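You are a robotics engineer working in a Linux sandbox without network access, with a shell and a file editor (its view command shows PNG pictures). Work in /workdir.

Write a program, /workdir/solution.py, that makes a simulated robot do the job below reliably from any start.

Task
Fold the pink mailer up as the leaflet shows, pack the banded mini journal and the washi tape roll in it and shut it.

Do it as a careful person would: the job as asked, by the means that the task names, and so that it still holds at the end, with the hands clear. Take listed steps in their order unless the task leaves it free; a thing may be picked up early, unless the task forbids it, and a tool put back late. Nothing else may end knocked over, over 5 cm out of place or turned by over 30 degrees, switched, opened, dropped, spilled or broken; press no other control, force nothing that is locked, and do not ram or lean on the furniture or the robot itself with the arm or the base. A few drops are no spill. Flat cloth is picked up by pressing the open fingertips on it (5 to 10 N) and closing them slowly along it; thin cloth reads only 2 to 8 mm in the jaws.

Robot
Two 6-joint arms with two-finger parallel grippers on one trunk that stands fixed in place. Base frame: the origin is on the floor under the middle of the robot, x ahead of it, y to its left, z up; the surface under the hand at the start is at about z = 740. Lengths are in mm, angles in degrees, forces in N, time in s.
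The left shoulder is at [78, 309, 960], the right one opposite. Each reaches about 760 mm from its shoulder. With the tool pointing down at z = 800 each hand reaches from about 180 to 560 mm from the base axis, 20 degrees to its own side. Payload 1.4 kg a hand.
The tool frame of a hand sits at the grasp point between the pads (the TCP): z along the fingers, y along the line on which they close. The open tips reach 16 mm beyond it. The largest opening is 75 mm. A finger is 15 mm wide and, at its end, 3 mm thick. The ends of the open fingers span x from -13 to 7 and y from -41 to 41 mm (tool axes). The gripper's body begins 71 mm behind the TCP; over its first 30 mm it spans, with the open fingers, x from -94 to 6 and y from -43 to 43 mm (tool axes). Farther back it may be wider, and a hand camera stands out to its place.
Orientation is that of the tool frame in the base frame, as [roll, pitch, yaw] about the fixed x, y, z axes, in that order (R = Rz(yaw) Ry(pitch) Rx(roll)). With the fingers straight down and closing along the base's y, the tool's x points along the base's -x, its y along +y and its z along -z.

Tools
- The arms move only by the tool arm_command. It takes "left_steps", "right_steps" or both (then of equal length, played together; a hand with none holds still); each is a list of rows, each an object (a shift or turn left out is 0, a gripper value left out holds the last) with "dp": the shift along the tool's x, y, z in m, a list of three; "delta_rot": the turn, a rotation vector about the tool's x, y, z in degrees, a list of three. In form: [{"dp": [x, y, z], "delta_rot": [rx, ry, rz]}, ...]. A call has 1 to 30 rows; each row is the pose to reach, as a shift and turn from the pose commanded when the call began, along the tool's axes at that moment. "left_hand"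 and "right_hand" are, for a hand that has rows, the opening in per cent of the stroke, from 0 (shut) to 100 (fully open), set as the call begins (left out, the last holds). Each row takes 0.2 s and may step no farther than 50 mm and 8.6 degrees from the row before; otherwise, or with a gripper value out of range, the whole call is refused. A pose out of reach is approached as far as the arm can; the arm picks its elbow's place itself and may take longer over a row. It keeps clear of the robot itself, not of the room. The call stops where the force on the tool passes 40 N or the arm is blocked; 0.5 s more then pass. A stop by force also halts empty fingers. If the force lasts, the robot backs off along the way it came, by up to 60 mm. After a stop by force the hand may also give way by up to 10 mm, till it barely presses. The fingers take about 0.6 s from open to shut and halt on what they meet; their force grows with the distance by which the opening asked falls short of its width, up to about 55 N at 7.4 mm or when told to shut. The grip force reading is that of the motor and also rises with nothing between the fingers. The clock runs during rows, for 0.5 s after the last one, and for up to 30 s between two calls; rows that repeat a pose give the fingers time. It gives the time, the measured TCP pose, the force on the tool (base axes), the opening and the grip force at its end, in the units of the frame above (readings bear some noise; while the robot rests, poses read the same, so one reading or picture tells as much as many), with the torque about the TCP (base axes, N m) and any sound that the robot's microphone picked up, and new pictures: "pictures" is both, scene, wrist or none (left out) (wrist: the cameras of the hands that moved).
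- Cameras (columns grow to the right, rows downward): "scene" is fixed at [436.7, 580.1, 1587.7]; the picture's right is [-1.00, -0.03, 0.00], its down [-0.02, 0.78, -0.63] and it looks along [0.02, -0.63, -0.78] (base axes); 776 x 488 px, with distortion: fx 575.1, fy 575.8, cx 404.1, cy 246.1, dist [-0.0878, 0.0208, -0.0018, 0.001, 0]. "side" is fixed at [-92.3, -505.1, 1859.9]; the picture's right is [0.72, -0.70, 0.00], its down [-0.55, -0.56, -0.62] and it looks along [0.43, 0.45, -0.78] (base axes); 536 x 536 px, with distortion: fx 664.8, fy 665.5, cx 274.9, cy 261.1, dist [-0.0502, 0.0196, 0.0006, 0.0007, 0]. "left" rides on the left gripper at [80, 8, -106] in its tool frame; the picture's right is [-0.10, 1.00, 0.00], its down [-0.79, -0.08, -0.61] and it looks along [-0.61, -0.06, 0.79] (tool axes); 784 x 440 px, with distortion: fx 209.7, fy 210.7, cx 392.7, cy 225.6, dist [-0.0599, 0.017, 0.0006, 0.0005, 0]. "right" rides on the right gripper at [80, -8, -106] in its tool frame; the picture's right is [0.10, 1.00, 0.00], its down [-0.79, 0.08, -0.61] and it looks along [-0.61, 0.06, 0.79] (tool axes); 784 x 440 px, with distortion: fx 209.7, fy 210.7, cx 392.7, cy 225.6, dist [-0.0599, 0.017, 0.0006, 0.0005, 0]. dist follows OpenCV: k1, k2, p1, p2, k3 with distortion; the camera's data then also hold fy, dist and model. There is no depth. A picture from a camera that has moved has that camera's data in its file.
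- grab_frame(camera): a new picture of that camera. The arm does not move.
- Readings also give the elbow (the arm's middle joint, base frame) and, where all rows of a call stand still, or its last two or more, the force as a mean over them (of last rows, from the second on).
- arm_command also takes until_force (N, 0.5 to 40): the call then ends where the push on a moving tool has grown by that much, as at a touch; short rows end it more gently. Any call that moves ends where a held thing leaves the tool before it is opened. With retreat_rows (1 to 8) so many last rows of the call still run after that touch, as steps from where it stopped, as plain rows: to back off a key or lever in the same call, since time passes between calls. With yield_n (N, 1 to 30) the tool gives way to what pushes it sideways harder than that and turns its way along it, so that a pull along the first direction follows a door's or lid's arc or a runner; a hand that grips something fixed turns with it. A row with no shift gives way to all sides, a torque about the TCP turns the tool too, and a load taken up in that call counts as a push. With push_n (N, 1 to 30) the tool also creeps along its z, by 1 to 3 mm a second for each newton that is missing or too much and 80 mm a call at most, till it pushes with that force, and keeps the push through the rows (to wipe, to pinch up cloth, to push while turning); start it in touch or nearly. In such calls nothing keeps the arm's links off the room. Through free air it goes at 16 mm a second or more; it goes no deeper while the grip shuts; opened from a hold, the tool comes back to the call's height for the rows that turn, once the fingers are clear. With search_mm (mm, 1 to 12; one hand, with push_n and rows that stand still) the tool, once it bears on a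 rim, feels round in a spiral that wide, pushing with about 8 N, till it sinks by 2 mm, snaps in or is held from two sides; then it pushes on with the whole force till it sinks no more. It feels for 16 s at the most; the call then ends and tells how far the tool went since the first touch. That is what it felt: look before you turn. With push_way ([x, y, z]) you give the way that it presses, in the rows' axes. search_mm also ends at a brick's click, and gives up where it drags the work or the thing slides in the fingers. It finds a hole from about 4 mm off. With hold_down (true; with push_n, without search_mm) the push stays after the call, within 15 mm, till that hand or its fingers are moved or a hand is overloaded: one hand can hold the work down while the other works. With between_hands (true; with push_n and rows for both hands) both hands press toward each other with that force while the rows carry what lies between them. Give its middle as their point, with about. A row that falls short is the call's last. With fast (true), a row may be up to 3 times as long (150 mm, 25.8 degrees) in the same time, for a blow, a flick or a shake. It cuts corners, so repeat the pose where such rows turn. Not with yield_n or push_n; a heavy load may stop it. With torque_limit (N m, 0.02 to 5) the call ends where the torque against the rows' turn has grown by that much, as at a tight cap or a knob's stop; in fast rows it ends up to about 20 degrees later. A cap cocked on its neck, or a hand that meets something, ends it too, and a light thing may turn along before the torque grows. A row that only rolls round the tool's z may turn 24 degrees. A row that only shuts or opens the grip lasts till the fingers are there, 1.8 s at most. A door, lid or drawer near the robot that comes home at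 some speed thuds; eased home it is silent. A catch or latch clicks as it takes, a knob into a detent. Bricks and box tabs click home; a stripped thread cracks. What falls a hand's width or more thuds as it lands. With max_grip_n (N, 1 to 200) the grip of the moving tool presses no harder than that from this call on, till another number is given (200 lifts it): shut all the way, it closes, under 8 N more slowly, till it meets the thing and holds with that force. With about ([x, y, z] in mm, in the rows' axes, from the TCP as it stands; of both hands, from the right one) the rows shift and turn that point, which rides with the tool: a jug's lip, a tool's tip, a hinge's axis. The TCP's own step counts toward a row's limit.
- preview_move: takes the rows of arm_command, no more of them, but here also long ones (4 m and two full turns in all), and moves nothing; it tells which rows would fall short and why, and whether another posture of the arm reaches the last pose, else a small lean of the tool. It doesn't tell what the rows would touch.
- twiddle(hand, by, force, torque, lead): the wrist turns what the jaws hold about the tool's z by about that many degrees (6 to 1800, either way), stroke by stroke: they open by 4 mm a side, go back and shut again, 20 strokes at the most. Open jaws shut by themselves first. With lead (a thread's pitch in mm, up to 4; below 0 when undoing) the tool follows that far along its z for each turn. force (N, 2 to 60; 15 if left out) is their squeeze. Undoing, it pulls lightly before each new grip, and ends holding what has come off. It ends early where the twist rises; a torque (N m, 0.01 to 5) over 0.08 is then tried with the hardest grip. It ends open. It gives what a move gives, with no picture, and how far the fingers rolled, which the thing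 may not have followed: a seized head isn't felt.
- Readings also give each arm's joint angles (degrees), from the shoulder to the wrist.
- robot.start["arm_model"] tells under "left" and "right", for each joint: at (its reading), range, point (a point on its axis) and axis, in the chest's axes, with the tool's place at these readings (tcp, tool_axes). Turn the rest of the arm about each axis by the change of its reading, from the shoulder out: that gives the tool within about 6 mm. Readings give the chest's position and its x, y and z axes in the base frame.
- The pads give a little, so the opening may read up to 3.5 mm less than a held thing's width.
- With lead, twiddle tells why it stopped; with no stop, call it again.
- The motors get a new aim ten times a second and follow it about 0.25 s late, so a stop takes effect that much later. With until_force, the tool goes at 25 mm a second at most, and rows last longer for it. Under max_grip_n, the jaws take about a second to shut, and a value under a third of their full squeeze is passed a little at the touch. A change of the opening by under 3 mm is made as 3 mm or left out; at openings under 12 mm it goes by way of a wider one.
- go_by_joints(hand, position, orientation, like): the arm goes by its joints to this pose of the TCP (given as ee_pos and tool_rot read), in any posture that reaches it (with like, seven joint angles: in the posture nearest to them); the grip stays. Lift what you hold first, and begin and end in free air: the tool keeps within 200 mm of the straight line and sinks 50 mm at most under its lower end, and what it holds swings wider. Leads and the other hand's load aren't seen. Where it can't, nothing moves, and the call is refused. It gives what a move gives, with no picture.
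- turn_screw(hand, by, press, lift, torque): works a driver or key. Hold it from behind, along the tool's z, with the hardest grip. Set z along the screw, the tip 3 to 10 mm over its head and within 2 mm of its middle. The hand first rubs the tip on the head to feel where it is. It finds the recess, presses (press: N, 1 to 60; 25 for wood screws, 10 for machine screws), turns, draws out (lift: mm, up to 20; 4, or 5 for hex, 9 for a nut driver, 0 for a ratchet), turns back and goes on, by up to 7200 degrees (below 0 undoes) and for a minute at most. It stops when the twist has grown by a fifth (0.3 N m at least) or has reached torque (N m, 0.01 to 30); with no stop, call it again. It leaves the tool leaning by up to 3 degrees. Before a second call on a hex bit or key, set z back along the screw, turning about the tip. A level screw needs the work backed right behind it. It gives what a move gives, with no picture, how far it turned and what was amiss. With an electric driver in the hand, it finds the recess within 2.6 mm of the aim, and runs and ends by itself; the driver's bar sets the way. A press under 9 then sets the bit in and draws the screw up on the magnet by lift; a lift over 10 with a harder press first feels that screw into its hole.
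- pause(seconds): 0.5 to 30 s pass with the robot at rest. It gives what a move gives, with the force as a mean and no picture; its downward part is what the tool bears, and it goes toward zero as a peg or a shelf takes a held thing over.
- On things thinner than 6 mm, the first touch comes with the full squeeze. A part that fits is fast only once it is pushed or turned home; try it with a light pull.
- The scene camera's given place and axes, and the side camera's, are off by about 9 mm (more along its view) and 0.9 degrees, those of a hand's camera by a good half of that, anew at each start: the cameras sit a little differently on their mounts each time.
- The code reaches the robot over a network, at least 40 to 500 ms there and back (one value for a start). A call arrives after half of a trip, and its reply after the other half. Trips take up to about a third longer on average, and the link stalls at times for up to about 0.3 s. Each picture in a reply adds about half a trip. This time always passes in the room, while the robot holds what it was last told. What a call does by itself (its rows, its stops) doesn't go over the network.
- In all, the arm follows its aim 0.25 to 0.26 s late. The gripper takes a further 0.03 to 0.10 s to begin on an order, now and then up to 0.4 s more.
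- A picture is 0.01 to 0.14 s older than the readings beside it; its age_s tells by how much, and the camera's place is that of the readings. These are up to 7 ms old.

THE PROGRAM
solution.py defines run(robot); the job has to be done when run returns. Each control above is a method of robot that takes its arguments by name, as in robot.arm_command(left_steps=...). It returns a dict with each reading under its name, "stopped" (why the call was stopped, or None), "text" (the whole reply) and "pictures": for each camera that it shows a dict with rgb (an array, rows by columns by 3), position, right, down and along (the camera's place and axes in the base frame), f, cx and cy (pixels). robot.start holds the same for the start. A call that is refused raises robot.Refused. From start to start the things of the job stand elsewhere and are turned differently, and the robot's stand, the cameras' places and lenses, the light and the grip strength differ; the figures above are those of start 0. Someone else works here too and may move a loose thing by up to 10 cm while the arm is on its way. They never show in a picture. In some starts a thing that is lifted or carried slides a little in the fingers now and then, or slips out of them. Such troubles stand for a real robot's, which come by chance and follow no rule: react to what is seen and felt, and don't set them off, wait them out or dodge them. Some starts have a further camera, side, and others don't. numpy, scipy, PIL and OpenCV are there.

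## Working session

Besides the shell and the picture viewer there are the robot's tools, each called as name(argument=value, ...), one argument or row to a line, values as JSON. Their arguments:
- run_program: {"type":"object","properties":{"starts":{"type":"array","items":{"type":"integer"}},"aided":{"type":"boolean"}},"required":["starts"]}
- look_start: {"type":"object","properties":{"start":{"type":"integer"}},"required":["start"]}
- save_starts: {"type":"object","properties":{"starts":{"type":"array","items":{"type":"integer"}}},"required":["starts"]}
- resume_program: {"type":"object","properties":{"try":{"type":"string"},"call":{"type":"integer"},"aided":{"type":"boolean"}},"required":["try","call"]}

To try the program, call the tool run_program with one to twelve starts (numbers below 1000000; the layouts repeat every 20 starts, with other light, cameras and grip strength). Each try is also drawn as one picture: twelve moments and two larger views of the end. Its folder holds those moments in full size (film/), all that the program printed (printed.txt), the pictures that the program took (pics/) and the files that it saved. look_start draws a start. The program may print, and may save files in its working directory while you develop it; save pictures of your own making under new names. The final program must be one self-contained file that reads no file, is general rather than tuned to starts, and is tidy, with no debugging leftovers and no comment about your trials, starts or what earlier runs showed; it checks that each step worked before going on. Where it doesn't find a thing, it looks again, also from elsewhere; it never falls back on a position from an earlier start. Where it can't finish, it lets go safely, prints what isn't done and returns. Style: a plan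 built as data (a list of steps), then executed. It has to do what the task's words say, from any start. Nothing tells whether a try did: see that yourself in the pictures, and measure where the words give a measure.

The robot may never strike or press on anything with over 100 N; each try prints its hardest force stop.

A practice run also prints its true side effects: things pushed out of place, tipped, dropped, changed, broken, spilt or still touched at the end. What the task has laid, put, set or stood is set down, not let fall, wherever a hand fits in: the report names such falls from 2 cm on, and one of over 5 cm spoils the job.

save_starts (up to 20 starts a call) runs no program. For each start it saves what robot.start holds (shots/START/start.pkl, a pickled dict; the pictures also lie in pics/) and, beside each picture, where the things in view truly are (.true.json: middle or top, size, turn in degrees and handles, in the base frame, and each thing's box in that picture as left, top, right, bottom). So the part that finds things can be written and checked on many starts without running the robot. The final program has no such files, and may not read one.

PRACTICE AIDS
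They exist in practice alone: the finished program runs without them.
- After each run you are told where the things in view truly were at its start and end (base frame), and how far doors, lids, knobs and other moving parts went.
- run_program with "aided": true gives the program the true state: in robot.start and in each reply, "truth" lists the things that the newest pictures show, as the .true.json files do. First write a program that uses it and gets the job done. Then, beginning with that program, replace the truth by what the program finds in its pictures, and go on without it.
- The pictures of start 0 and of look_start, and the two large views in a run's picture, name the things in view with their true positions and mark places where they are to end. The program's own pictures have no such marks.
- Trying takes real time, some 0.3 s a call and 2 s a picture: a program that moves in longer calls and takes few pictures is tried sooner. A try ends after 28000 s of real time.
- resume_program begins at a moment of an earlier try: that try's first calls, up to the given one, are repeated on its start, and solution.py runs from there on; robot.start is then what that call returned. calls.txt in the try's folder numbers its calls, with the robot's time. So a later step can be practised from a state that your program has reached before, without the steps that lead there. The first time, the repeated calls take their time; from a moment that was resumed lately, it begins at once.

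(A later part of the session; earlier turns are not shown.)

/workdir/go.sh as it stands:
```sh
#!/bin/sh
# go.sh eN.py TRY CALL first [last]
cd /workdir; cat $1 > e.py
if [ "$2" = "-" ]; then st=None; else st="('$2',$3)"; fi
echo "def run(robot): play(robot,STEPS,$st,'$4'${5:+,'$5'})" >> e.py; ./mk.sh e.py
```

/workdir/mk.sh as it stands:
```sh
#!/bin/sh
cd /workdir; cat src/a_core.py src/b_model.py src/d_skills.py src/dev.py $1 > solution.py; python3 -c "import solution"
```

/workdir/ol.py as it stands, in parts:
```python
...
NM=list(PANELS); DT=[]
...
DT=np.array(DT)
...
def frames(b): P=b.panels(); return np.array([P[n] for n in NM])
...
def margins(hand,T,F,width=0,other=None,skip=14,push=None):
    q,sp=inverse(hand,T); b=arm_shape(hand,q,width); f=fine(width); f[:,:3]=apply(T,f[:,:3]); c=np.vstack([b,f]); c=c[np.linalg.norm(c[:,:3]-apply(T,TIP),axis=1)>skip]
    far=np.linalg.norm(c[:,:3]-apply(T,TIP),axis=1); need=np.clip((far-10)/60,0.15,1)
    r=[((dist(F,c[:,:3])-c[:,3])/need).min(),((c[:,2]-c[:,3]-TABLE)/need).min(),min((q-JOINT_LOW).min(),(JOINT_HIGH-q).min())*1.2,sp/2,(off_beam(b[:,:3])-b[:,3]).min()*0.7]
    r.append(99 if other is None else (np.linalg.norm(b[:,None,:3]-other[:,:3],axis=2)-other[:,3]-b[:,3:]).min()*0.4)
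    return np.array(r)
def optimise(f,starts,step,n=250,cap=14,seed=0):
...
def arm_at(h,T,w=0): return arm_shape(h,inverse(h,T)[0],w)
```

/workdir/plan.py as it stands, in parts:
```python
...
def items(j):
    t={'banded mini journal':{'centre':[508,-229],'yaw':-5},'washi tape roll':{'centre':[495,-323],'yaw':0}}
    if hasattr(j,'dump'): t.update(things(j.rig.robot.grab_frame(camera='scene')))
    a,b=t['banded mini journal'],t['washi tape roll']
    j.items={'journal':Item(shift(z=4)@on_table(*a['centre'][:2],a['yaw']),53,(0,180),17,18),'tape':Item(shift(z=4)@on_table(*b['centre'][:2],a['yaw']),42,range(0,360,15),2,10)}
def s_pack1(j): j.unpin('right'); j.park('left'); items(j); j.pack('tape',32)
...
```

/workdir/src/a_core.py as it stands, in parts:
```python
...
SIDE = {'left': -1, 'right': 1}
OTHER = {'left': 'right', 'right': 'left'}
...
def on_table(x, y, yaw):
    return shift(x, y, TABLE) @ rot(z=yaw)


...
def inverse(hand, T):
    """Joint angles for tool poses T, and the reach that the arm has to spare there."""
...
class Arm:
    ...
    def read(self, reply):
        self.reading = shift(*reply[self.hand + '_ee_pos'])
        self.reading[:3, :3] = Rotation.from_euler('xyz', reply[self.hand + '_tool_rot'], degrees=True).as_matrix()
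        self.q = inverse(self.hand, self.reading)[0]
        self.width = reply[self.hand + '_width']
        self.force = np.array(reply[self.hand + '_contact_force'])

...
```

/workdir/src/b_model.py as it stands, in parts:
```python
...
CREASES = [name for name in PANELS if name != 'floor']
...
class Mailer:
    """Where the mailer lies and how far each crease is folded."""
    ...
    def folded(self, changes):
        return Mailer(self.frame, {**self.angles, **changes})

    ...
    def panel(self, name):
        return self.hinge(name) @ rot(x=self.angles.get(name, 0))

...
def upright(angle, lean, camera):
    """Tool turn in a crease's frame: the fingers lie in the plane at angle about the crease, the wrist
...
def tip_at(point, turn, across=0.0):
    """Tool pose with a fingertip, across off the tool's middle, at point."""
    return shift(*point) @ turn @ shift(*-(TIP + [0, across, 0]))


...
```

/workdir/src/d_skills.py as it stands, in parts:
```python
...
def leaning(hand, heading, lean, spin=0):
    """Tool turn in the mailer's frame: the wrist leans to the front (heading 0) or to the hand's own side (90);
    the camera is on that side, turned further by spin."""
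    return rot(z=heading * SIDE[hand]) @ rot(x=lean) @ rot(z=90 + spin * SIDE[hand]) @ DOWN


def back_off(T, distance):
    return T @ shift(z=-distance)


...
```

View /workdir/runs/107_start0/film.png

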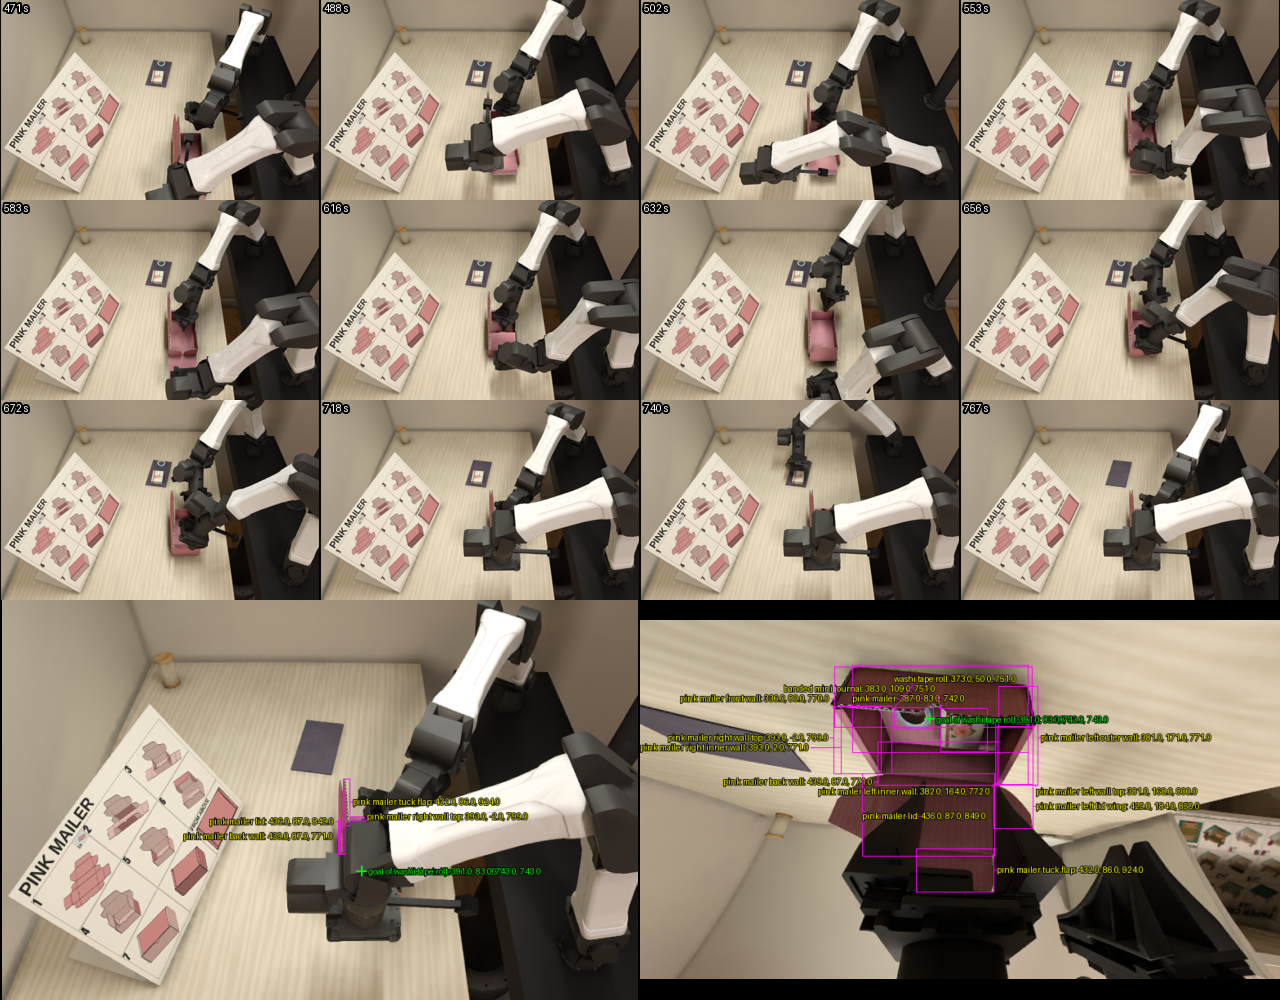

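```bash
cd /workdir && ./go.sh plan.py 107_start0 381 hold5 wing2; python3 dry.py plan.py 107_start0 381 hold5 end | tail -20
```

```text
hold5      11s 
wing1      52s 
hold6      75s 
wing2     116s 
hold7     130s 
bend      165s rbox -0 (flap bite at [ 35  46 190] w0)
tuck      187s 
shut      220s rbox -6 (lid shut_lid at [ 10 -33  59] w0)
end       228s 
61 calls
```

resume_program(
  try="107_start0",
  call=381,
  aided=true,
)

```text
start 0: the program crashed; ended at 770 s after 1 calls; force stops 0; side effects: order journal was dropped, not set down; banded mini journal was let fall 9 cm into its place; picture: runs/108_start0/film.png
truly, at the start (base frame, mm): pink mailer middle [390.0, 70.0, 741.0], turned -108.0 degrees; banded mini journal middle [508.0, -229.0, 752.0], turned -5.0 degrees; pink mailer inside top [394.0, 69.0, 743.0], turned -108.0 degrees; washi tape roll middle [495.0, -323.0, 752.0], turned 171.0 degrees; order board middle [503.0, -269.0, 742.0], turned -9.0 degrees; pink mailer right inner wall middle [333.0, -102.0, 741.0], turned to -0.0 degrees (shut 90.0, open 0.0); pink mailer right wall top middle [343.0, -72.0, 741.0], turned to -0.0 degrees (shut 90.0, open 0.0); pink mailer right back ear middle [431.0, -57.0, 741.0], turned to 0.0 degrees (shut 90.0, open 0.0); pink mailer right outer wall middle [353.0, -42.0, 741.0], turned to -0.0 degrees (shut 90.0, open 0.0); pink mailer right lid wing middle [511.0, -73.0, 741.0], turned to 0.0 degrees (shut 90.0, open 0.0); pink mailer right front ear middle [281.0, -7.0, 741.0], turned to -0.0 degrees (shut 90.0, open 0.0); pink mailer left front ear middle [349.0, 197.0, 741.0], turned to -0.0 degrees (shut 90.0, open 0.0); pink mailer back wall middle [467.0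, 45.0, 741.0], turned to -0.0 degrees (shut 90.0, open 0.0); pink mailer left inner wall middle [447.0, 242.0, 741.0], turned to -0.0 degrees (shut 90.0, open 0.0); pink mailer lid middle [542.0, 20.0, 741.0], turned to -0.0 degrees (shut 90.0, open 0.0); pink mailer left wall top middle [437.0, 212.0, 741.0], turned to -0.0 degrees (shut 90.0, open 0.0)
truly, at the end (base frame, mm): pink mailer middle [387.0, 83.0, 742.0], turned -86.0 degrees; banded mini journal middle [475.0, -128.0, 748.0], turned -29.0 degrees; pink mailer inside top [391.0, 83.0, 743.0], turned -86.0 degrees; washi tape roll middle [373.0, 50.0, 751.0], turned -179.0 degrees; pink mailer left lid wing middle [429.0, 184.0, 850.0], turned to 0.0 degrees (shut 90.0, open 0.0); pink mailer right lid wing middle [444.0, -11.0, 850.0], turned to -1.1 degrees (shut 90.0, open 0.0); pink mailer left wall top middle [381.0, 168.0, 800.0], turned to 80.8 degrees (shut 90.0, open 0.0); pink mailer left outer wall middle [381.0, 171.0, 771.0], turned to 89.6 degrees (shut 90.0, open 0.0); pink mailer left inner wall middle [382.0, 164.0, 772.0], turned to 98.4 degrees (shut 90.0, open 0.0); pink mailer left front ear middle [352.0, 166.0, 769.0], turned to 89.4 degrees (shut 90.0, open 0.0); pink mailer right wall top middle [393.0, -2.0, 799.0], turned to 95.0 degrees (shut 90.0, open 0.0); pink mailer tuck flap middle [432.0, 86.0, 924.0], turned to -0.0 degrees (shut 90.0, open 0.0); pink mailer lid middle [436.0, 87.0, 849.0], turned to 4.4 degrees (shut 90.0, open 0.0); pink mailer right back ear middle [423.0, 0.0, 769.0], turned to 89.4 degrees (shut 90.0, open 0.0); pink mailer right outer wall middle [393.0, -5.0, 771.0], turned to 89.5 degrees (shut 90.0, open 0.0); pink mailer right inner wall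 middle [393.0, 2.0, 771.0], turned to 84.3 degrees (shut 90.0, open 0.0)
truly, parts that move: pink mailer right inner wall turns from 90 (shut) to 0 (open) degrees: -0 at the start, -0 to 97 on the way, 84.3 at the end; pink mailer right wall top turns from 90 (shut) to 0 (open) degrees: -0 at the start, -0 to 95.4 on the way, 95 at the end; pink mailer right back ear turns from 90 (shut) to 0 (open) degrees: 0 at the start, 0 to 90.1 on the way, 89.4 at the end; pink mailer right outer wall turns from 90 (shut) to 0 (open) degrees: -0 at the start, -0 to 90.4 on the way, 89.5 at the end; pink mailer right lid wing turns from 90 (shut) to 0 (open) degrees: 0 at the start, -1.3 to 0 on the way, -1.1 at the end; pink mailer right front ear turns from 90 (shut) to 0 (open) degrees: -0 at the start, -0 to 90.1 on the way, 89.4 at the end; pink mailer left front ear turns from 90 (shut) to 0 (open) degrees: -0 at the start, -7.8 to 143.8 on the way, 89.4 at the end; pink mailer back wall turns from 90 (shut) to 0 (open) degrees: -0 at the start, -0 to 89.2 on the way, 89.2 at the end
382 !! right hand out of reach, approached as far as the arm can: row 9 (row 9: joint 4 at its end (1 is at the shoulder); short by 5.0 mm and 6.0 degrees)
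Traceback (most recent call last):
  File "solution.py", line 1131, in run
    def run(robot): play(robot,STEPS,('107_start0',381),'hold5','wing2')
                    ~~~~^^^^^^^^^^^^^^^^^^^^^^^^^^^^^^^^^^^^^^^^^^^^^^^^
  File "solution.py", line 1085, in play
    f(j); j.look(); j.mark(n); j.show()
    ~^^^
  File "solution.py", line 1121, in s_hold5
    def s_hold5(j): j.pin_contents('right',80,41,29)
                    ~~~~~~~~~~~~~~^^^^^^^^^^^^^^^^^^
  File "solution.py", line 929, in pin_contents
    self.pin(hand, (-12, -10, CARD + 16), leaning(hand, *turn), 15)
    ~~~~~~~~^^^^^^^^^^^^^^^^^^^^^^^^^^^^^^^^^^^^^^^^^^^^^^^^^^^^^^^
  File "solution.py", line 633, in pin
    self.reach(hand, pose(45), 0)
    ~~~~~~~~~~^^^^^^^^^^^^^^^^^^^
  File "solution.py", line 573, in reach
    self.rig.travel({hand: pose}, self.box.dots(), width)
    ~~~~~~~~~~~~~~~^^^^^^^^^^^^^^^^^^^^^^^^^^^^^^^^^^^^^^
  File "solution.py", line 362, in travel
    raise Trouble('an arm was stopped on its way')
<run_path>.Trouble: an arm was stopped on its way
```

```bash
cd /workdir && ls runs/108_start0 runs/108_start0/film | head -40; tail -30 runs/108_start0/calls.txt | cut -c1-220; echo; tail -24 runs/107_start0/calls.txt | cut -c1-220
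```

```text
runs/108_start0:
calls.txt
film
film.png
pics
printed.txt
solution.py

runs/108_start0/film:
00_471s.png
01_497s.png
02_531s.png
03_569s.png
04_602s.png
05_634s.png
06_634s.png
07_668s.png
08_705s.png
09_743s.png
10_766s.png
11_770s.png
353 717.9 s grab_frame
354 719.8 s arm_command
355 722.8 s arm_command
356 723.2 s grab_frame
357 723.7 s grab_frame
358 729.6 s arm_command
359 730.8 s arm_command
360 731.9 s arm_command
361 732.9 s arm_command
362 734.3 s arm_command
363 736.0 s arm_command
364 740.0 s arm_command
365 740.4 s grab_frame
366 742.9 s arm_command
367 747.3 s arm_command
368 747.8 s grab_frame
369 749.4 s arm_command
370 750.4 s arm_command
371 751.4 s arm_command
372 752.5 s arm_command
373 754.5 s arm_command
374 755.6 s arm_command
375 756.7 s arm_command
376 757.9 s arm_command
377 759.9 s arm_command
378 760.3 s grab_frame
379 762.2 s arm_command
380 765.2 s arm_command
381 765.6 s grab_frame
382 769.4 s arm_command

358 729.6 s arm_command
359 730.8 s arm_command
360 731.9 s arm_command
361 732.9 s arm_command
362 734.3 s arm_command
363 736.0 s arm_command
364 740.0 s arm_command
365 740.4 s grab_frame
366 742.9 s arm_command
367 749.0 s arm_command
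368 749.4 s grab_frame
369 751.0 s arm_command
370 752.0 s arm_command
371 753.1 s arm_command
372 754.1 s arm_command
373 756.2 s arm_command
374 757.2 s arm_command
375 758.3 s arm_command
376 759.5 s arm_command
377 761.5 s arm_command
378 761.9 s grab_frame
379 763.8 s arm_command
380 766.9 s arm_command
381 767.2 s grab_frame
```

View /workdir/runs/108_start0/film.png

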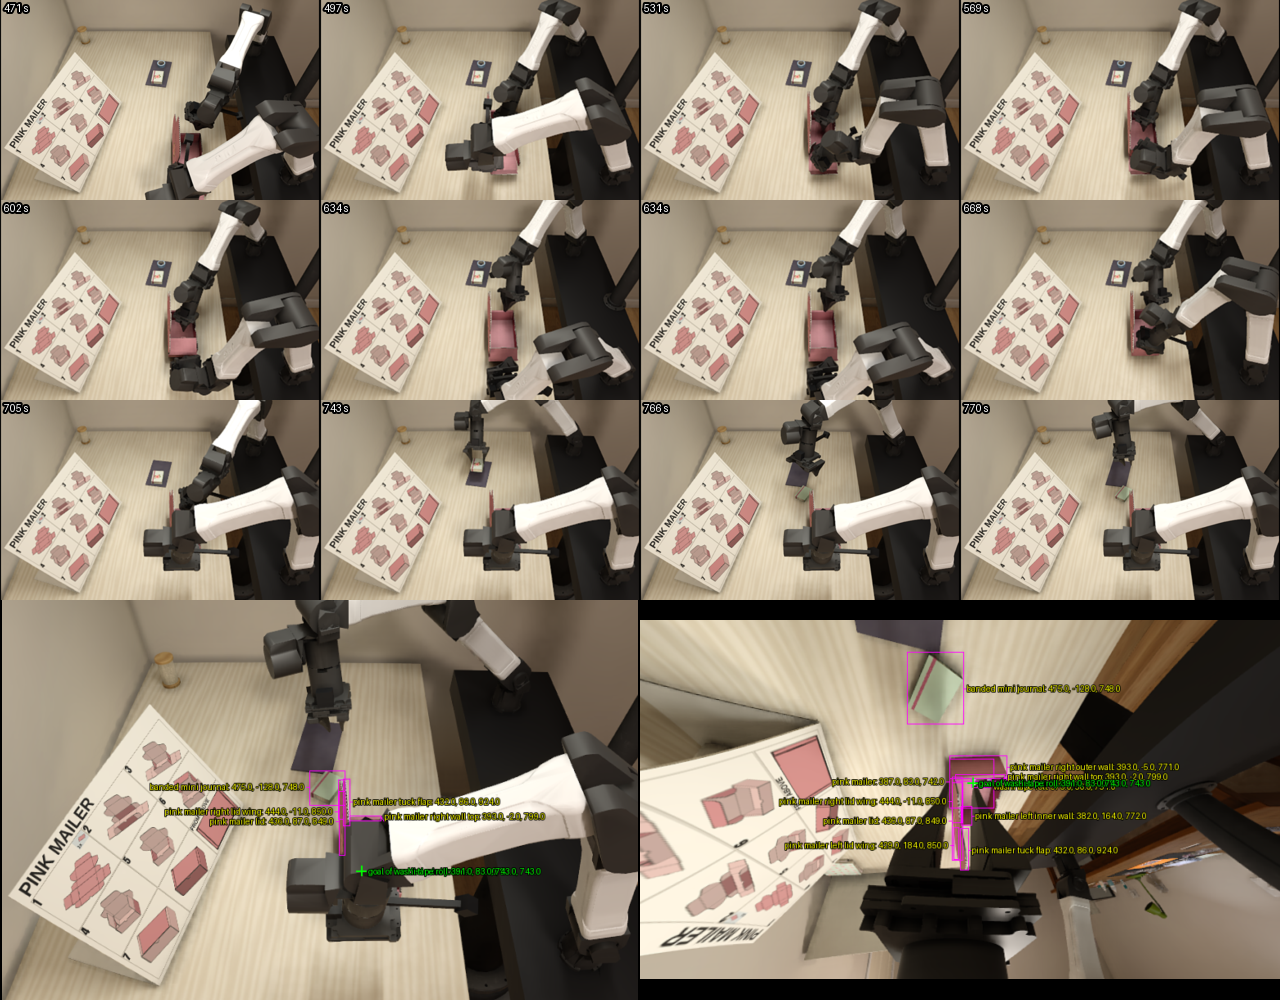

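```bash
cd /workdir && sed -i 's/53,(0,180),17,18)/53,(0,180),17,35)/' plan.py && ./go.sh plan.py 107_start0 356 pack2 wing2
```

```text
(no output)
```

resume_program(
  try="107_start0",
  call=356,
  aided=true,
)

```text
start 0: the program ran to its end; ended at 911 s after 94 calls; force stops 0; side effects: order journal is still touched; picture: runs/109_start0/film.png
truly, at the start (base frame, mm): pink mailer middle [390.0, 70.0, 741.0], turned -108.0 degrees; banded mini journal middle [508.0, -229.0, 752.0], turned -5.0 degrees; pink mailer inside top [394.0, 69.0, 743.0], turned -108.0 degrees; washi tape roll middle [495.0, -323.0, 752.0], turned 171.0 degrees; order board middle [503.0, -269.0, 742.0], turned -9.0 degrees; pink mailer right inner wall middle [333.0, -102.0, 741.0], turned to -0.0 degrees (shut 90.0, open 0.0); pink mailer right wall top middle [343.0, -72.0, 741.0], turned to -0.0 degrees (shut 90.0, open 0.0); pink mailer right back ear middle [431.0, -57.0, 741.0], turned to 0.0 degrees (shut 90.0, open 0.0); pink mailer right outer wall middle [353.0, -42.0, 741.0], turned to -0.0 degrees (shut 90.0, open 0.0); pink mailer right lid wing middle [511.0, -73.0, 741.0], turned to 0.0 degrees (shut 90.0, open 0.0); pink mailer right front ear middle [281.0, -7.0, 741.0], turned to -0.0 degrees (shut 90.0, open 0.0); pink mailer left front ear middle [349.0, 197.0, 741.0], turned to -0.0 degrees (shut 90.0, open 0.0); pink mailer back wall middle [467.0, 45.0, 741.0], turned to -0.0 degrees (shut 90.0, open 0.0); pink mailer left inner wall middle [447.0, 242.0, 741.0], turned to -0.0 degrees (shut 90.0, open 0.0); pink mailer lid middle [542.0, 20.0, 741.0], turned to -0.0 degrees (shut 90.0, open 0.0); pink mailer left wall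 top middle [437.0, 212.0, 741.0], turned to -0.0 degrees (shut 90.0, open 0.0)
truly, at the end (base frame, mm): pink mailer middle [388.0, 83.0, 741.0], turned -86.0 degrees; banded mini journal middle [385.0, 111.0, 751.0], turned -87.0 degrees; pink mailer inside top [392.0, 83.0, 743.0], turned -86.0 degrees; washi tape roll middle [373.0, 50.0, 751.0], turned -179.0 degrees; pink mailer front wall middle [336.0, 79.0, 770.0], turned to 89.6 degrees (shut 90.0, open 0.0); pink mailer left inner wall middle [382.0, 164.0, 772.0], turned to 98.2 degrees (shut 90.0, open 0.0); pink mailer back wall middle [439.0, 87.0, 771.0], turned to 89.1 degrees (shut 90.0, open 0.0); pink mailer left front ear middle [352.0, 166.0, 769.0], turned to 89.4 degrees (shut 90.0, open 0.0); pink mailer left outer wall middle [381.0, 171.0, 771.0], turned to 89.6 degrees (shut 90.0, open 0.0); pink mailer left wall top middle [381.0, 168.0, 800.0], turned to 81.0 degrees (shut 90.0, open 0.0); pink mailer right lid wing middle [423.0, 9.0, 849.0], turned to 92.0 degrees (shut 90.0, open 0.0); pink mailer right inner wall middle [394.0, 2.0, 771.0], turned to 85.0 degrees (shut 90.0, open 0.0); pink mailer lid middle [438.0, 87.0, 849.0], turned to 2.7 degrees (shut 90.0, open 0.0); pink mailer right front ear middle [365.0, -4.0, 769.0], turned to 89.4 degrees (shut 90.0, open 0.0); pink mailer right wall top middle [394.0, -2.0, 799.0], turned to 94.3 degrees (shut 90.0, open 0.0); pink mailer right outer wall middle [394.0, -5.0, 771.0], turned to 89.5 degrees (shut 90.0, open 0.0)
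truly, parts that move: pink mailer right inner wall turns from 90 (shut) to 0 (open) degrees: -0 at the start, -0 to 97 on the way, 85 at the end; pink mailer right wall top turns from 90 (shut) to 0 (open) degrees: -0 at the start, -0 to 95.4 on the way, 94.3 at the end; pink mailer right back ear turns from 90 (shut) to 0 (open) degrees: 0 at the start, 0 to 90.1 on the way, 89.4 at the end; pink mailer right outer wall turns from 90 (shut) to 0 (open) degrees: -0 at the start, -0 to 90.4 on the way, 89.5 at the end; pink mailer right lid wing turns from 90 (shut) to 0 (open) degrees: 0 at the start, -1.3 to 153.8 on the way, 92 at the end; pink mailer right front ear turns from 90 (shut) to 0 (open) degrees: -0 at the start, -0 to 90.1 on the way, 89.4 at the end; pink mailer left front ear turns from 90 (shut) to 0 (open) degrees: -0 at the start, -7.8 to 143.8 on the way, 89.4 at the end; pink mailer back wall turns from 90 (shut) to 0 (open) degrees: -0 at the start, -0 to 91.3 on the way, 89.1 at the end
365 gripped | err [-0.9  0.7  4.5] F [0.5 1.8 0.1] w 51.9
  route lack -2 [152.2  93.5 235.2 417.2] [ 1.3 97.5 42.6 51.8]
368 look 
378 down | err [-0.7  1.3  4.9] F [-0.4 -1.2  2.5] w 51.9
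381 look 
MARK 381 pack2
    [388  83 -86   0   0  -2] front=89 back=89 lid=4 lfe=89 lbe=89 lo=90 lt=81 li=98 rfe=89 rbe=89 ro=89 rt=95 ri=84
383 look 
388 pinned | err [-3.7 -0.1  0.8] F [-0.4  0.3 15.8] w 0.0
389 look 
MARK 389 hold5
    [388  83 -86   0   0  -3] front=89 back=89 lid=4 lfe=89 lbe=89 lo=90 lt=81 li=98 rfe=89 rbe=89 ro=90 rt=95 ri=85
391 look 
396 wing 0 lid=7 lw=5 | err [ 1.4 -7.8  1.3] F [-1.2  7.1 -0.6] w 0.0
398 wing 20 lid=9 lw=9 | err [1.3 1.4 1. ] F [-0.6  4.5  0.1] w 0.0
400 wing 40 lid=12 lw=15 | err [-1.8  5.6  1.2] F [0.3 1.4 0.6] w 0.0
402 wing 60 lid=12 lw=32 | err [-3.6  7.9  2. ] F [-3.7  5.2  0. ] w 0.0
404 wing 85 lid=8 lw=75 | err [-2.9  1.1  0.4] F [-2.9  1.6 -0.9] w 0.0
406 wing 110 lw=108 | err [ 2.2 -5.9  0.3] F [-2.4  4.6 -2.1] w 0.0
408 wing 135 lid=1 lw=130 rt~92 | err [-0.6  0.6  1.6] F [-1.9 -0.3 -0.7] w 0.0
410 wing 148 lid=1 lw=142 rt~91 | err [-0.5  1.7  1.7] F [-0.6  0.9  2. ] w 0.0
412 wing 158 lid=0 lw=149 rt~91 | err [-1.4 -0.   0.8] F [-2.7 -3.2  3.3] w 0.0
415 look 
MARK 415 wing1
    [388  83 -86   0   0  -2] front=90 back=89 lid=2 lfe=89 lbe=89 lw=90 lo=90 lt=81 li=98 rfe=89 rbe=89 ro=90 rt=94 ri=85
420 look 
423 pinned | err [ 0.6 -0.8 -0.3] F [ 1.3  0.5 13.6] w 0.0
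424 look 
MARK 424 hold6
    [388  83 -86   0   0  -3] front=90 back=89 lid=3 lfe=89 lbe=89 lw=90 lo=90 lt=81 li=98 rfe=89 rbe=89 ro=90 rt=94 ri=85
426 look 
431 wing 0 lid=6 rw=5 | err [-2.5 -5.8 -3.1] F [ 1.5  5.8 -1.6] w 0.0
433 wing 20 lid=9 rw=9 | err [-1.  -0.4  1.6] F [ 1.1  7.1 -2.4] w 0.0
435 wing 40 lid=11 rw=16 | err [3.3 4.7 1.6] F [ 1.3  4.8 -1.7] w 0.0
437 wing 60 lid=10 rw=44 | err [0.7 1.5 0.7] F [2.7 3.6 0.2] w 0.0
439 wing 85 lid=11 rw=71 | err [0.8 7.8 6.7] F [ 3.3  3.6 -0.4] w 0.0
441 wing 110 rw=115 | err [-3.3 -1.1  5.2] F [0.3 2.1 0.4] w 0.0
443 wing 135 rw=135 | err [-1.5 -1.   4.1] F [ 3.5 -4.5  1.4] w 0.0
445 wing 148 rw=146 | err [-0.4 -0.1  2.6] F [ 2.  -3.1  1.4] w 0.0
447 wing 158 rw=154 | err [-0.1 -2.8  0.1] F [ 2.5 -4.7  2.4] w 0.0
450 look 
MARK 450 wing2
    [388  83 -86   0   0  -2] front=90 back=89 lid=3 lfe=89 lbe=89 lw=90 lo=90 lt=81 li=98 rfe=89 rbe=89 rw=92 ro=89 rt=94 ri=85
```

```bash
cd /workdir && ./go.sh plan.py 109_start0 450 hold7 end
```

```text
(no output)
```

resume_program(
  try="109_start0",
  call=450,
  aided=true,
)

```text
start 0: the program ran to its end; ended at 1051 s after 62 calls; force stops 0; side effects: none; picture: runs/110_start0/film.png
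truly, at the start (base frame, mm): pink mailer middle [390.0, 70.0, 741.0], turned -108.0 degrees; banded mini journal middle [508.0, -229.0, 752.0], turned -5.0 degrees; pink mailer inside top [394.0, 69.0, 743.0], turned -108.0 degrees; washi tape roll middle [495.0, -323.0, 752.0], turned 171.0 degrees; order board middle [503.0, -269.0, 742.0], turned -9.0 degrees; pink mailer right inner wall middle [333.0, -102.0, 741.0], turned to -0.0 degrees (shut 90.0, open 0.0); pink mailer right wall top middle [343.0, -72.0, 741.0], turned to -0.0 degrees (shut 90.0, open 0.0); pink mailer right back ear middle [431.0, -57.0, 741.0], turned to 0.0 degrees (shut 90.0, open 0.0); pink mailer right outer wall middle [353.0, -42.0, 741.0], turned to -0.0 degrees (shut 90.0, open 0.0); pink mailer right lid wing middle [511.0, -73.0, 741.0], turned to 0.0 degrees (shut 90.0, open 0.0); pink mailer right front ear middle [281.0, -7.0, 741.0], turned to -0.0 degrees (shut 90.0, open 0.0); pink mailer left front ear middle [349.0, 197.0, 741.0], turned to -0.0 degrees (shut 90.0, open 0.0); pink mailer back wall middle [467.0, 45.0, 741.0], turned to -0.0 degrees (shut 90.0, open 0.0); pink mailer left inner wall middle [447.0, 242.0, 741.0], turned to -0.0 degrees (shut 90.0, open 0.0); pink mailer lid middle [542.0, 20.0, 741.0], turned to -0.0 degrees (shut 90.0, open 0.0); pink mailer left wall top middle [437.0, 212.0, 741.0], turned to -0.0 degrees (shut 90.0, open 0.0)
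truly, at the end (base frame, mm): pink mailer middle [385.0, 80.0, 741.0], turned -86.0 degrees; banded mini journal middle [383.0, 107.0, 751.0], turned -86.0 degrees; pink mailer inside top [389.0, 80.0, 743.0], turned -86.0 degrees; washi tape roll middle [371.0, 46.0, 751.0], turned -180.0 degrees; pink mailer right lid wing middle [387.0, 4.0, 811.0], turned to 91.9 degrees (shut 90.0, open 0.0); pink mailer left lid wing middle [377.0, 157.0, 811.0], turned to 89.4 degrees (shut 90.0, open 0.0); pink mailer right wall top middle [390.0, -5.0, 799.0], turned to 94.0 degrees (shut 90.0, open 0.0); pink mailer left wall top middle [379.0, 165.0, 800.0], turned to 82.8 degrees (shut 90.0, open 0.0); pink mailer right outer wall middle [390.0, -8.0, 771.0], turned to 89.5 degrees (shut 90.0, open 0.0); pink mailer left outer wall middle [379.0, 168.0, 771.0], turned to 89.6 degrees (shut 90.0, open 0.0); pink mailer right inner wall middle [390.0, -1.0, 771.0], turned to 85.3 degrees (shut 90.0, open 0.0); pink mailer tuck flap middle [328.0, 77.0, 858.0], turned to 32.5 degrees (shut 90.0, open 0.0); pink mailer lid middle [394.0, 81.0, 828.0], turned to 53.8 degrees (shut 90.0, open 0.0); pink mailer front wall middle [334.0, 77.0, 770.0], turned to 90.8 degrees (shut 90.0, open 0.0); pink mailer back wall middle [436.0, 83.0, 771.0], turned to 91.0 degrees (shut 90.0, open 0.0); order board middle [503.0, -269.0, 742.0], turned -8.0 degrees
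truly, parts that move: pink mailer right inner wall turns from 90 (shut) to 0 (open) degrees: -0 at the start, -0 to 85.3 on the way, 85.3 at the end; pink mailer right wall top turns from 90 (shut) to 0 (open) degrees: -0 at the start, -0 to 95 on the way, 94 at the end; pink mailer right back ear turns from 90 (shut) to 0 (open) degrees: 0 at the start, 0 to 0 on the way, 0 at the end; pink mailer right outer wall turns from 90 (shut) to 0 (open) degrees: -0 at the start, -0 to 89.6 on the way, 89.5 at the end; pink mailer right lid wing turns from 90 (shut) to 0 (open) degrees: 0 at the start, -1.1 to 153.8 on the way, 91.9 at the end; pink mailer right front ear turns from 90 (shut) to 0 (open) degrees: -0 at the start, -0 to -0 on the way, -0 at the end; pink mailer left front ear turns from 90 (shut) to 0 (open) degrees: -0 at the start, -0 to -0 on the way, -0 at the end; pink mailer back wall turns from 90 (shut) to 0 (open) degrees: -0 at the start, -0 to 91.3 on the way, 91 at the end
453 look 
459 pinned | err [3.  3.4 1.6] F [-1.2  1.  15.4] w 0.0
460 look 
MARK 460 hold7
    [388  83 -86   0   0  -3] front=90 back=89 lid=3 lfe=89 lbe=89 lw=90 lo=90 lt=81 li=98 rfe=89 rbe=89 rw=92 ro=90 rt=94 ri=85
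462 look 
466 in | err [ 0.9 -3.   2.8] F [ 2.  -2.7 -1.1] w 40.0
468 bitten lid=7 flap=13 moved [1 2 0 0 0 2] | err [ 0.4 -5.1  2.3] F [0.2 0.9 2.7] w 2.0
470 tuck moved [1 2 1 0 0 2] | err [1.3 3.7 2.7] F [-2.  -0.5  1. ] w 2.3
472 tuck lid=6 flap=46 | err [ 2.3 -2.9  1.5] F [-0.6 -1.   1.7] w 2.0
474 tuck lid=7 flap=71 moved [2 1 0 0 0 1] | err [ 3.1 -7.5  1. ] F [ 0.5 -2.   1.1] w 2.0
478 look flap=41 moved [2 0 0 0 0 1]
MARK 478 bend
    [388  81 -85   0   0  -2] front=90 back=90 lid=4 flap=41 lfe=89 lbe=89 lw=90 lo=90 lt=82 li=97 rfe=89 rbe=89 rw=92 ro=90 rt=94 ri=85
485 tuck 12 56 lid=37 | err [ 17.4  -6.3 -35.6] F [-2.3  6.1  1.1] w 0.0
487 tuck 25 76 lid=38 moved [ 1 -2  0  0  0 -1] | err [ 17.7  12.5 -10.8] F [-0.3  3.2  0.9] w 0.0
489 tuck 38 95 lid=49 moved [ 1 -2  0  0  0 -1] | err [ 6.6 10.2  6.4] F [-0.5  2.2  1.3] w 0.0
491 tuck 50 108 lid=55 moved [ 1 -3  0  0  0 -2] | err [-3.4  9.2 20.8] F [1.1 0.7 3.1] w 0.0
493 tuck 60 114 lid=66 moved [ 1 -3  0  0  0 -2] | err [-8.1  7.7 18.4] F [ 2.5 -1.1  2.7] w 0.0
495 tuck 68 111 lid=75 moved [ 1 -3  0  0  0 -2] | err [-9.4  8.7 17.5] F [ 1.  -0.7  2.7] w 0.0
497 look lid=54 flap=40 moved [ 1 -3  0  0  0 -2]
MARK 497 tuck
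    [385  80 -87   0   0  -2] front=90 back=91 lid=54 flap=40 lfe=89 lbe=89 lw=89 lo=90 lt=82 li=97 rfe=89 rbe=89 rw=92 ro=90 rt=94 ri=85
  route lack -3 [ -0.2 101.   54.8 113.1] [ 26.  125.1 153.7  75.5]
503 down lid=87 flap=28 | err [13.3 -1.8  1.2] F [ 3.9 -1.1 12.5] w 0.0
506 shut lid=87 flap=24 | err [12.2 -1.7  6.5] F [ 3.   0.  17.4] w 0.0
508 look lid=61 flap=32
MARK 508 shut
    [385  80 -87   0   0  -2] front=91 back=91 lid=61 flap=32 lfe=89 lbe=89 lw=89 lo=90 lt=83 li=96 rfe=89 rbe=89 rw=92 ro=90 rt=94 ri=85
512 look lid=54
MARK 512 end
    [385  80 -87   0   0  -2] front=91 back=91 lid=54 flap=32 lfe=89 lbe=89 lw=89 lo=90 lt=83 li=96 rfe=89 rbe=89 rw=92 ro=90 rt=94 ri=85
```

View /workdir/runs/110_start0/film.png

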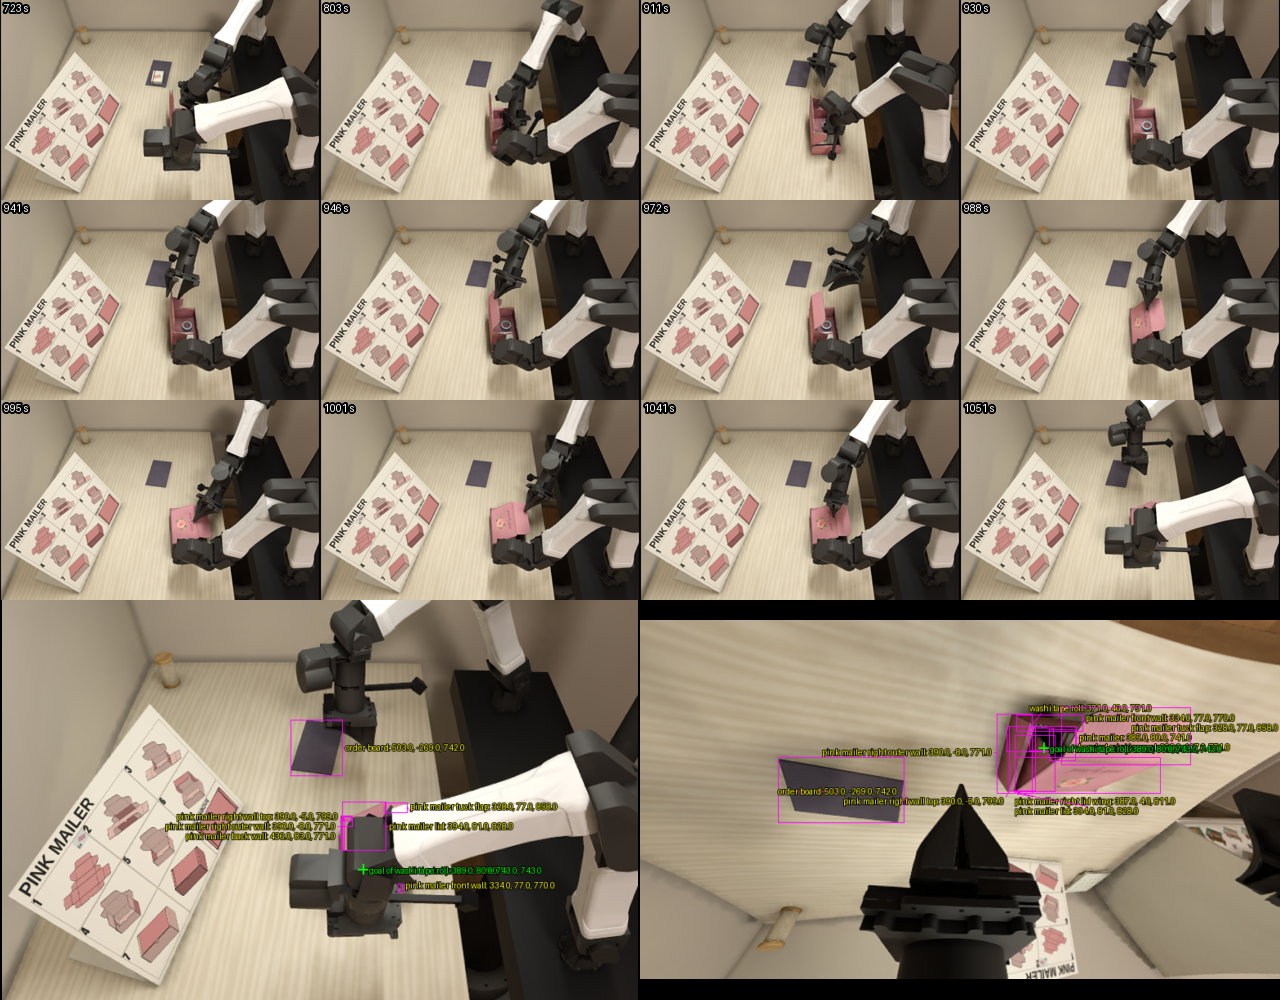

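```bash
cd /workdir; cat ol.py; cat o9.py
```

```text
import pickle,time,itertools
for _f in ('a_core','b_model','d_skills'): exec(open('/workdir/src/%s.py'%_f).read())
np.set_printoptions(precision=1, suppress=True, linewidth=200)
def state(run,n):
    d=pickle.load(open('/workdir/runs/%s/st_%d.pkl'%(run,n),'rb')); return Mailer(d['frame'],d['angles']),d
NM=list(PANELS); DT=[]
for n in NM:
    m=np.ones((420,400),np.uint8); cv2.fillPoly(m,[np.round(CORNERS[n][:,:2]+200).astype(np.int32)],0); DT.append(cv2.distanceTransform(m,cv2.DIST_L2,5))
DT=np.array(DT)
def dist(F,P):
    L=np.einsum('kji,knj->kni',F[:,:3,:3],P[None]-F[:,None,:3,3]); c=np.clip(np.round(L[...,:2]+200),0,399).astype(int)
    return np.hypot(DT[np.arange(len(F))[:,None],c[...,1],c[...,0]],L[...,2]).min(0)-1.5
def fine(width):
    b=[]
    for z in np.arange(14,-34,-3.):
        back=np.interp(-z,[-14,-7,0,11,22,33],[-2,-11,-20,-35,-50,-98]); r=np.interp(-z,[-14,-7,0,11,22,33],[3,4,5,8,12,15])/2
        for x in np.linspace(back+r,7-r,2+int((7-back)/5)): b+=[(x,s*(width/2+r),z-r+2,r) for s in (-1,1)]
    return np.array(b)
def room(hand,T,F,width=0,other=None,skip=0):
    q=inverse(hand,T)[0]; b=arm_shape(hand,q,width); f=fine(width); f[:,:3]=apply(T,f[:,:3]); c=np.vstack([b,f]); c=c[np.linalg.norm(c[:,:3]-apply(T,TIP),axis=1)>skip]
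    r=[(dist(F,c[:,:3])-c[:,3]).min(),(c[:,2]-c[:,3]-TABLE).min(),leeway(hand,[T])]
    if other is not None: r.append((np.linalg.norm(b[:,None,:3]-other[:,:3],axis=2)-other[:,3]-b[:,3:]).min())
    return np.array(r)
def frames(b): P=b.panels(); return np.array([P[n] for n in NM])
def search(hand,cases,other=None,width=0,H=range(-30,181,15),L=range(0,81,10),S=range(-180,180,20),top=4,wts=(1,1,0.7,0.3),skip=0):
    trees=[frames(b) for b,_ in cases]; out=[]
    for h,l,s in itertools.product(H,L,S):
        Ts=[tip_at(p,rot(z=place_of(b.frame)[2])@leaning(hand,h,l,s)) for b,p in cases]
        if leeway(hand,Ts)<2: continue
        r=np.min([room(hand,T,t,width,other,skip) for T,t in zip(Ts,trees)],0); out.append(((r*wts[:len(r)]).min(),(h,l,s),r))
    out.sort(key=lambda x:-x[0])
    for o in out[:top]: print('  %.1f'%o[0],o[1],o[2])
def margins(hand,T,F,width=0,other=None,skip=14,push=None):
    q,sp=inverse(hand,T); b=arm_shape(hand,q,width); f=fine(width); f[:,:3]=apply(T,f[:,:3]); c=np.vstack([b,f]); c=c[np.linalg.norm(c[:,:3]-apply(T,TIP),axis=1)>skip]
    far=np.linalg.norm(c[:,:3]-apply(T,TIP),axis=1); need=np.clip((far-10)/60,0.15,1)
    r=[((dist(F,c[:,:3])-c[:,3])/need).min(),((c[:,2]-c[:,3]-TABLE)/need).min(),min((q-JOINT_LOW).min(),(JOINT_HIGH-q).min())*1.2,sp/2,(off_beam(b[:,:3])-b[:,3]).min()*0.7]
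    r.append(99 if other is None else (np.linalg.norm(b[:,None,:3]-other[:,:3],axis=2)-other[:,3]-b[:,3:]).min()*0.4)
    return np.array(r)
def optimise(f,starts,step,n=250,cap=14,seed=0):
    rng=np.random.default_rng(seed); out=[]
    def sc(x): r=f(x); return -np.log(np.exp(-np.minimum(r,cap+10)/3).sum())*3,r
    for x in starts:
        x=np.array(x,float); v,r=sc(x)
        for k in range(n):
            y=x+rng.normal(size=len(x))*step*(rng.random(len(x))<0.45)*(1-0.75*k/n); w,q=sc(y)
            if w>v: x,v,r=y,w,q
        out.append((v,x,r))
    for v,x,r in sorted(out,key=lambda o:-o[0]): print('  %.1f'%v,x.round().astype(int),r.reshape(-1,6).min(0) if r.size%6==0 else r)
def arm_at(h,T,w=0): return arm_shape(h,inverse(h,T)[0],w)
import sys
exec(open('/workdir/ol.py').read())
place=(388,105,-87); h=sys.argv[1]; o=OTHER[h]; s=SIDE[h]
TR={n:90 for n in CREASES if n not in ('lid','flap')}; TR.update(front=88,back=89,lid=0)
B=Mailer(on_table(*place)).folded(TR); cases=[]
for L,Fl,off in ((0,44,25),(0,44,0),(12,60,0),(25,80,0),(38,97,0),(50,108,0),(60,114,0),(68,111,0)):
    b=B.folded({'lid':L,'flap':Fl}); cases.append((L+Fl,frames(b),apply(b.panel('flap'),(s*0,33,-4-off))))
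def f(x):
    X=x[:9].reshape(3,3); H=B.frame@tip_at((-84*s,x[12],WALL+CARD),leaning(o,*x[9:12])); ob=arm_at(o,H)
    r=[margins(h,tip_at(p,rot(z=place[2])@leaning(h,*[np.interp(a,[44,115,179],c) for c in X]))@shift(x=4),F,0,ob) for a,F,p in cases]
    r+=[margins(o,H,F) for _,F,_ in cases[1::2]]
    return np.array(r).ravel()-np.abs(np.diff(X,axis=1)).sum()/60-abs(x[12])/15-max(0,x[10]-38)/3
print(h,place); optimise(f,[(90,60,30,35,35,40,0,0,0,85,35,35,-12),(90,70,50,50,45,45,-60,-60,-60,85,35,35,-12),(70,50,20,45,40,35,60,60,60,85,35,35,-12)],np.array([10,10,10,5,5,5,14,14,14,10,5,14,4]),300)
```

```bash
cd /workdir && cat > o10.py <<'E'
import sys
exec(open('/workdir/ol.py').read())
place=eval(sys.argv[4]) if len(sys.argv)>4 else (388,83,-86); h=sys.argv[1]; o=OTHER[h]; s=SIDE[h]; top=float(sys.argv[2]); wing=float(sys.argv[3])
TR={n:90 for n in CREASES if n not in ('lid','flap')}; TR.update({'front':88,'back':89,'lid':3,'left wing':wing,'right wing':wing})
B=Mailer(on_table(*place)).folded(TR)
H=B.frame@tip_at((-12,-10,19),leaning(o,*{'left':(68,30,31),'right':(80,41,29)}[o])); ob=arm_at(o,H)
keep=[i for i,n in enumerate(NM) if n!='flap']; DT=DT[keep]
cases=[B.folded({'flap':a}) for a in np.linspace(0,top,6)]; FF=[frames(b)[keep] for b in cases]
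def f(x):
    lean,gx,gy=x; g=tip_at((s*gx,gy,0),upright(0,lean,s))
    r=[margins(h,b.panel('flap')@g,F,3,ob,0) for b,F in zip(cases,FF)]+[margins(h,back_off(cases[0].panel('flap')@g,40),FF[0],36,ob,0),margins(h,back_off(cases[3].panel('flap')@g,45),FF[3],30,ob,0)]
    return np.array(r).ravel()-abs(gx-50)/3-abs(gy-27)/3
optimise(f,[(60,50,27),(75,50,27),(90,50,27),(45,50,27)],np.array([8,4,4]),80)
E
for a in "right 120 0" "right 120 88" "left 120 0" "right 105 88"; do echo $a; python3 o10.py $a; done
```

```text
right 120 0
  -6.9 [90 50 27] [13.9 58.8 -5.6 94.9 66.2 11.3]
  -7.1 [91 50 27] [14.1 59.  -5.9 95.1 66.8 11.4]
  -7.7 [91 50 27] [13.6 59.5 -6.8 95.1 67.7 11.4]
  -7.7 [91 50 28] [14.6 57.9 -6.4 94.6 65.7 10.6]
right 120 88
  -13.4 [91 51 27] [-12.8  58.8  -6.8  94.9  66.8  11.3]
  -14.5 [91 44 27] [-13.7  57.8  -9.1  92.3  66.    7.6]
  -14.7 [91 41 28] [-13.9  55.7  -9.4  90.5  63.4   5.2]
  -15.3 [90 48 30] [-14.8  55.3  -8.1  92.9  62.6   8.2]
left 120 0
  -41.0 [89 29 27] [ -0.3  49.9 -40.7  51.4  31.1  -0.5]
  -44.6 [88 38 26] [  5.4  52.7 -43.9  51.3  32.9   5. ]
  -45.7 [88 40 26] [  7.4  53.4 -44.7  51.3  33.5   6.4]
  -47.6 [88 44 26] [ 10.8  54.2 -47.3  52.4  33.8   8.6]
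right 105 88
  -6.5 [92 53 27] [-3.9 82.  -2.1 94.6 68.6 11.4]
  -6.8 [91 50 28] [-5.1 82.6 -2.4 94.8 67.9 10.9]
  -6.9 [92 51 28] [-4.8 82.2 -2.8 94.6 67.5 10.8]
  -7.5 [93 50 29] [-5.2 81.8 -3.7 94.3 69.1 10.4]
```

```bash
cd /workdir && cat > o11.py <<'E'
exec(open('/workdir/ol.py').read())
TR={n:90 for n in CREASES if n not in ('lid','flap')}; TR.update({'front':88,'back':89,'lid':3,'left wing':0,'right wing':0})
for place in ((388,83,-86),(388,83,-105),(388,83,-70)):
  B=Mailer(on_table(*place)).folded(TR)
  for lean,cam in ((40,1),(60,1),(75,1),(90,1),(105,1),(-60,-1),(-90,-1)):
    g=tip_at((50,27,0),upright(0,lean,cam)); print(place[2],lean,cam,*[inverse('right',B.folded({'flap':a}).panel('flap')@g)[0][3:].round().astype(int) for a in (0,30,60,90,120,140)])
E
python3 o11.py
```

```text
-86 40 1 [ 50  57 -53] [  6  75 -57] [-43  92 -70] [-100   99  -92] [-132   90 -112] [-137   79 -121]
-86 60 1 [ 24  38 -49] [-14  51 -58] [-56  62 -73] [-101   66  -91] [-127   61 -110] [-132   54 -120]
-86 75 1 [ -6  25 -36] [-34  34 -53] [-66  40 -71] [-97  43 -91] [-116   40 -111] [-121   35 -124]
-86 90 1 [-63  18  -2] [-71  19 -32] [-80  21 -62] [-89  21 -92] [ -93   21 -122] [ -92   20 -142]
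-86 105 1 [-119   22   40] [-132   16   21] [-138    8   -5] [ -68    3 -102] [  -7    9 -180] [-11  14 163]
-86 -60 -1 [ 14  35 122] [-21  43 114] [-57  49 103] [-90  51  89] [-115   48   76] [-127   44   68]
-86 -90 -1 [-78  17 178] [-76  17 148] [-73  17 118] [-71  17  88] [-70  17  58] [-70  17  38]
-105 40 1 [ 33  68 -32] [  3  95 -40] [-38 119 -59] [-95 128 -92] [-131  116 -124] [-138  100 -137]
-105 60 1 [ -1  54 -27] [-25  75 -43] [-60  93 -65] [-103   99  -92] [-128   91 -119] [-134   79 -133]
-105 75 1 [-33  45 -17] [-49  59 -41] [-75  70 -65] [-104   74  -92] [-122   69 -118] [-126   62 -135]
-105 90 1 [-73  40  -2] [-80  45 -32] [-90  48 -62] [-101   50  -92] [-106   48 -122] [-106   45 -142]
-105 105 1 [-112   41   16] [-115   35  -14] [-109   29  -50] [-93  27 -93] [ -76   30 -135] [ -69   33 -159]
-105 -60 -1 [-19  49 148] [-42  64 131] [-71  75 111] [-102   79   88] [-124   74   66] [-133   67   53]
-105 -90 -1 [-93  40 178] [-91  39 148] [-88  38 118] [-86  37  88] [-84  38  58] [-84  38  38]
-70 40 1 [ 75  52 -72] [ 15  61 -73] [-40  69 -80] [-99  72 -91] [-131   68 -102] [-136   62 -106]
-70 60 1 [ 60  31 -75] [  7  36 -77] [-44  40 -82] [-95  41 -91] [-125   39  -99] [-133   37 -103]
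-70 75 1 [ 49  16 -75] [  1  18 -77] [-45  20 -83] [-88  20 -91] [-117   20  -98] [-127   18 -102]
-70 90 1 [-53   2  -2] [-61   2 -32] [-70   2 -62] [-78   2 -92] [ -81    2 -122] [ -79    2 -142]
-70 105 1 [-138   15   86] [201  14  87] [181  14  88] [158  14  90] [116  14  92] [91 14 93]
-70 -60 -1 [56 30 93] [ 9 31 93] [-37  32  92] [-79  32  90] [-112   32   88] [-126   31   87]
-70 -90 -1 [-65   2 178] [-62   2 148] [-60   2 118] [-58   2  88] [-57   2  58] [-58   2  38]
```

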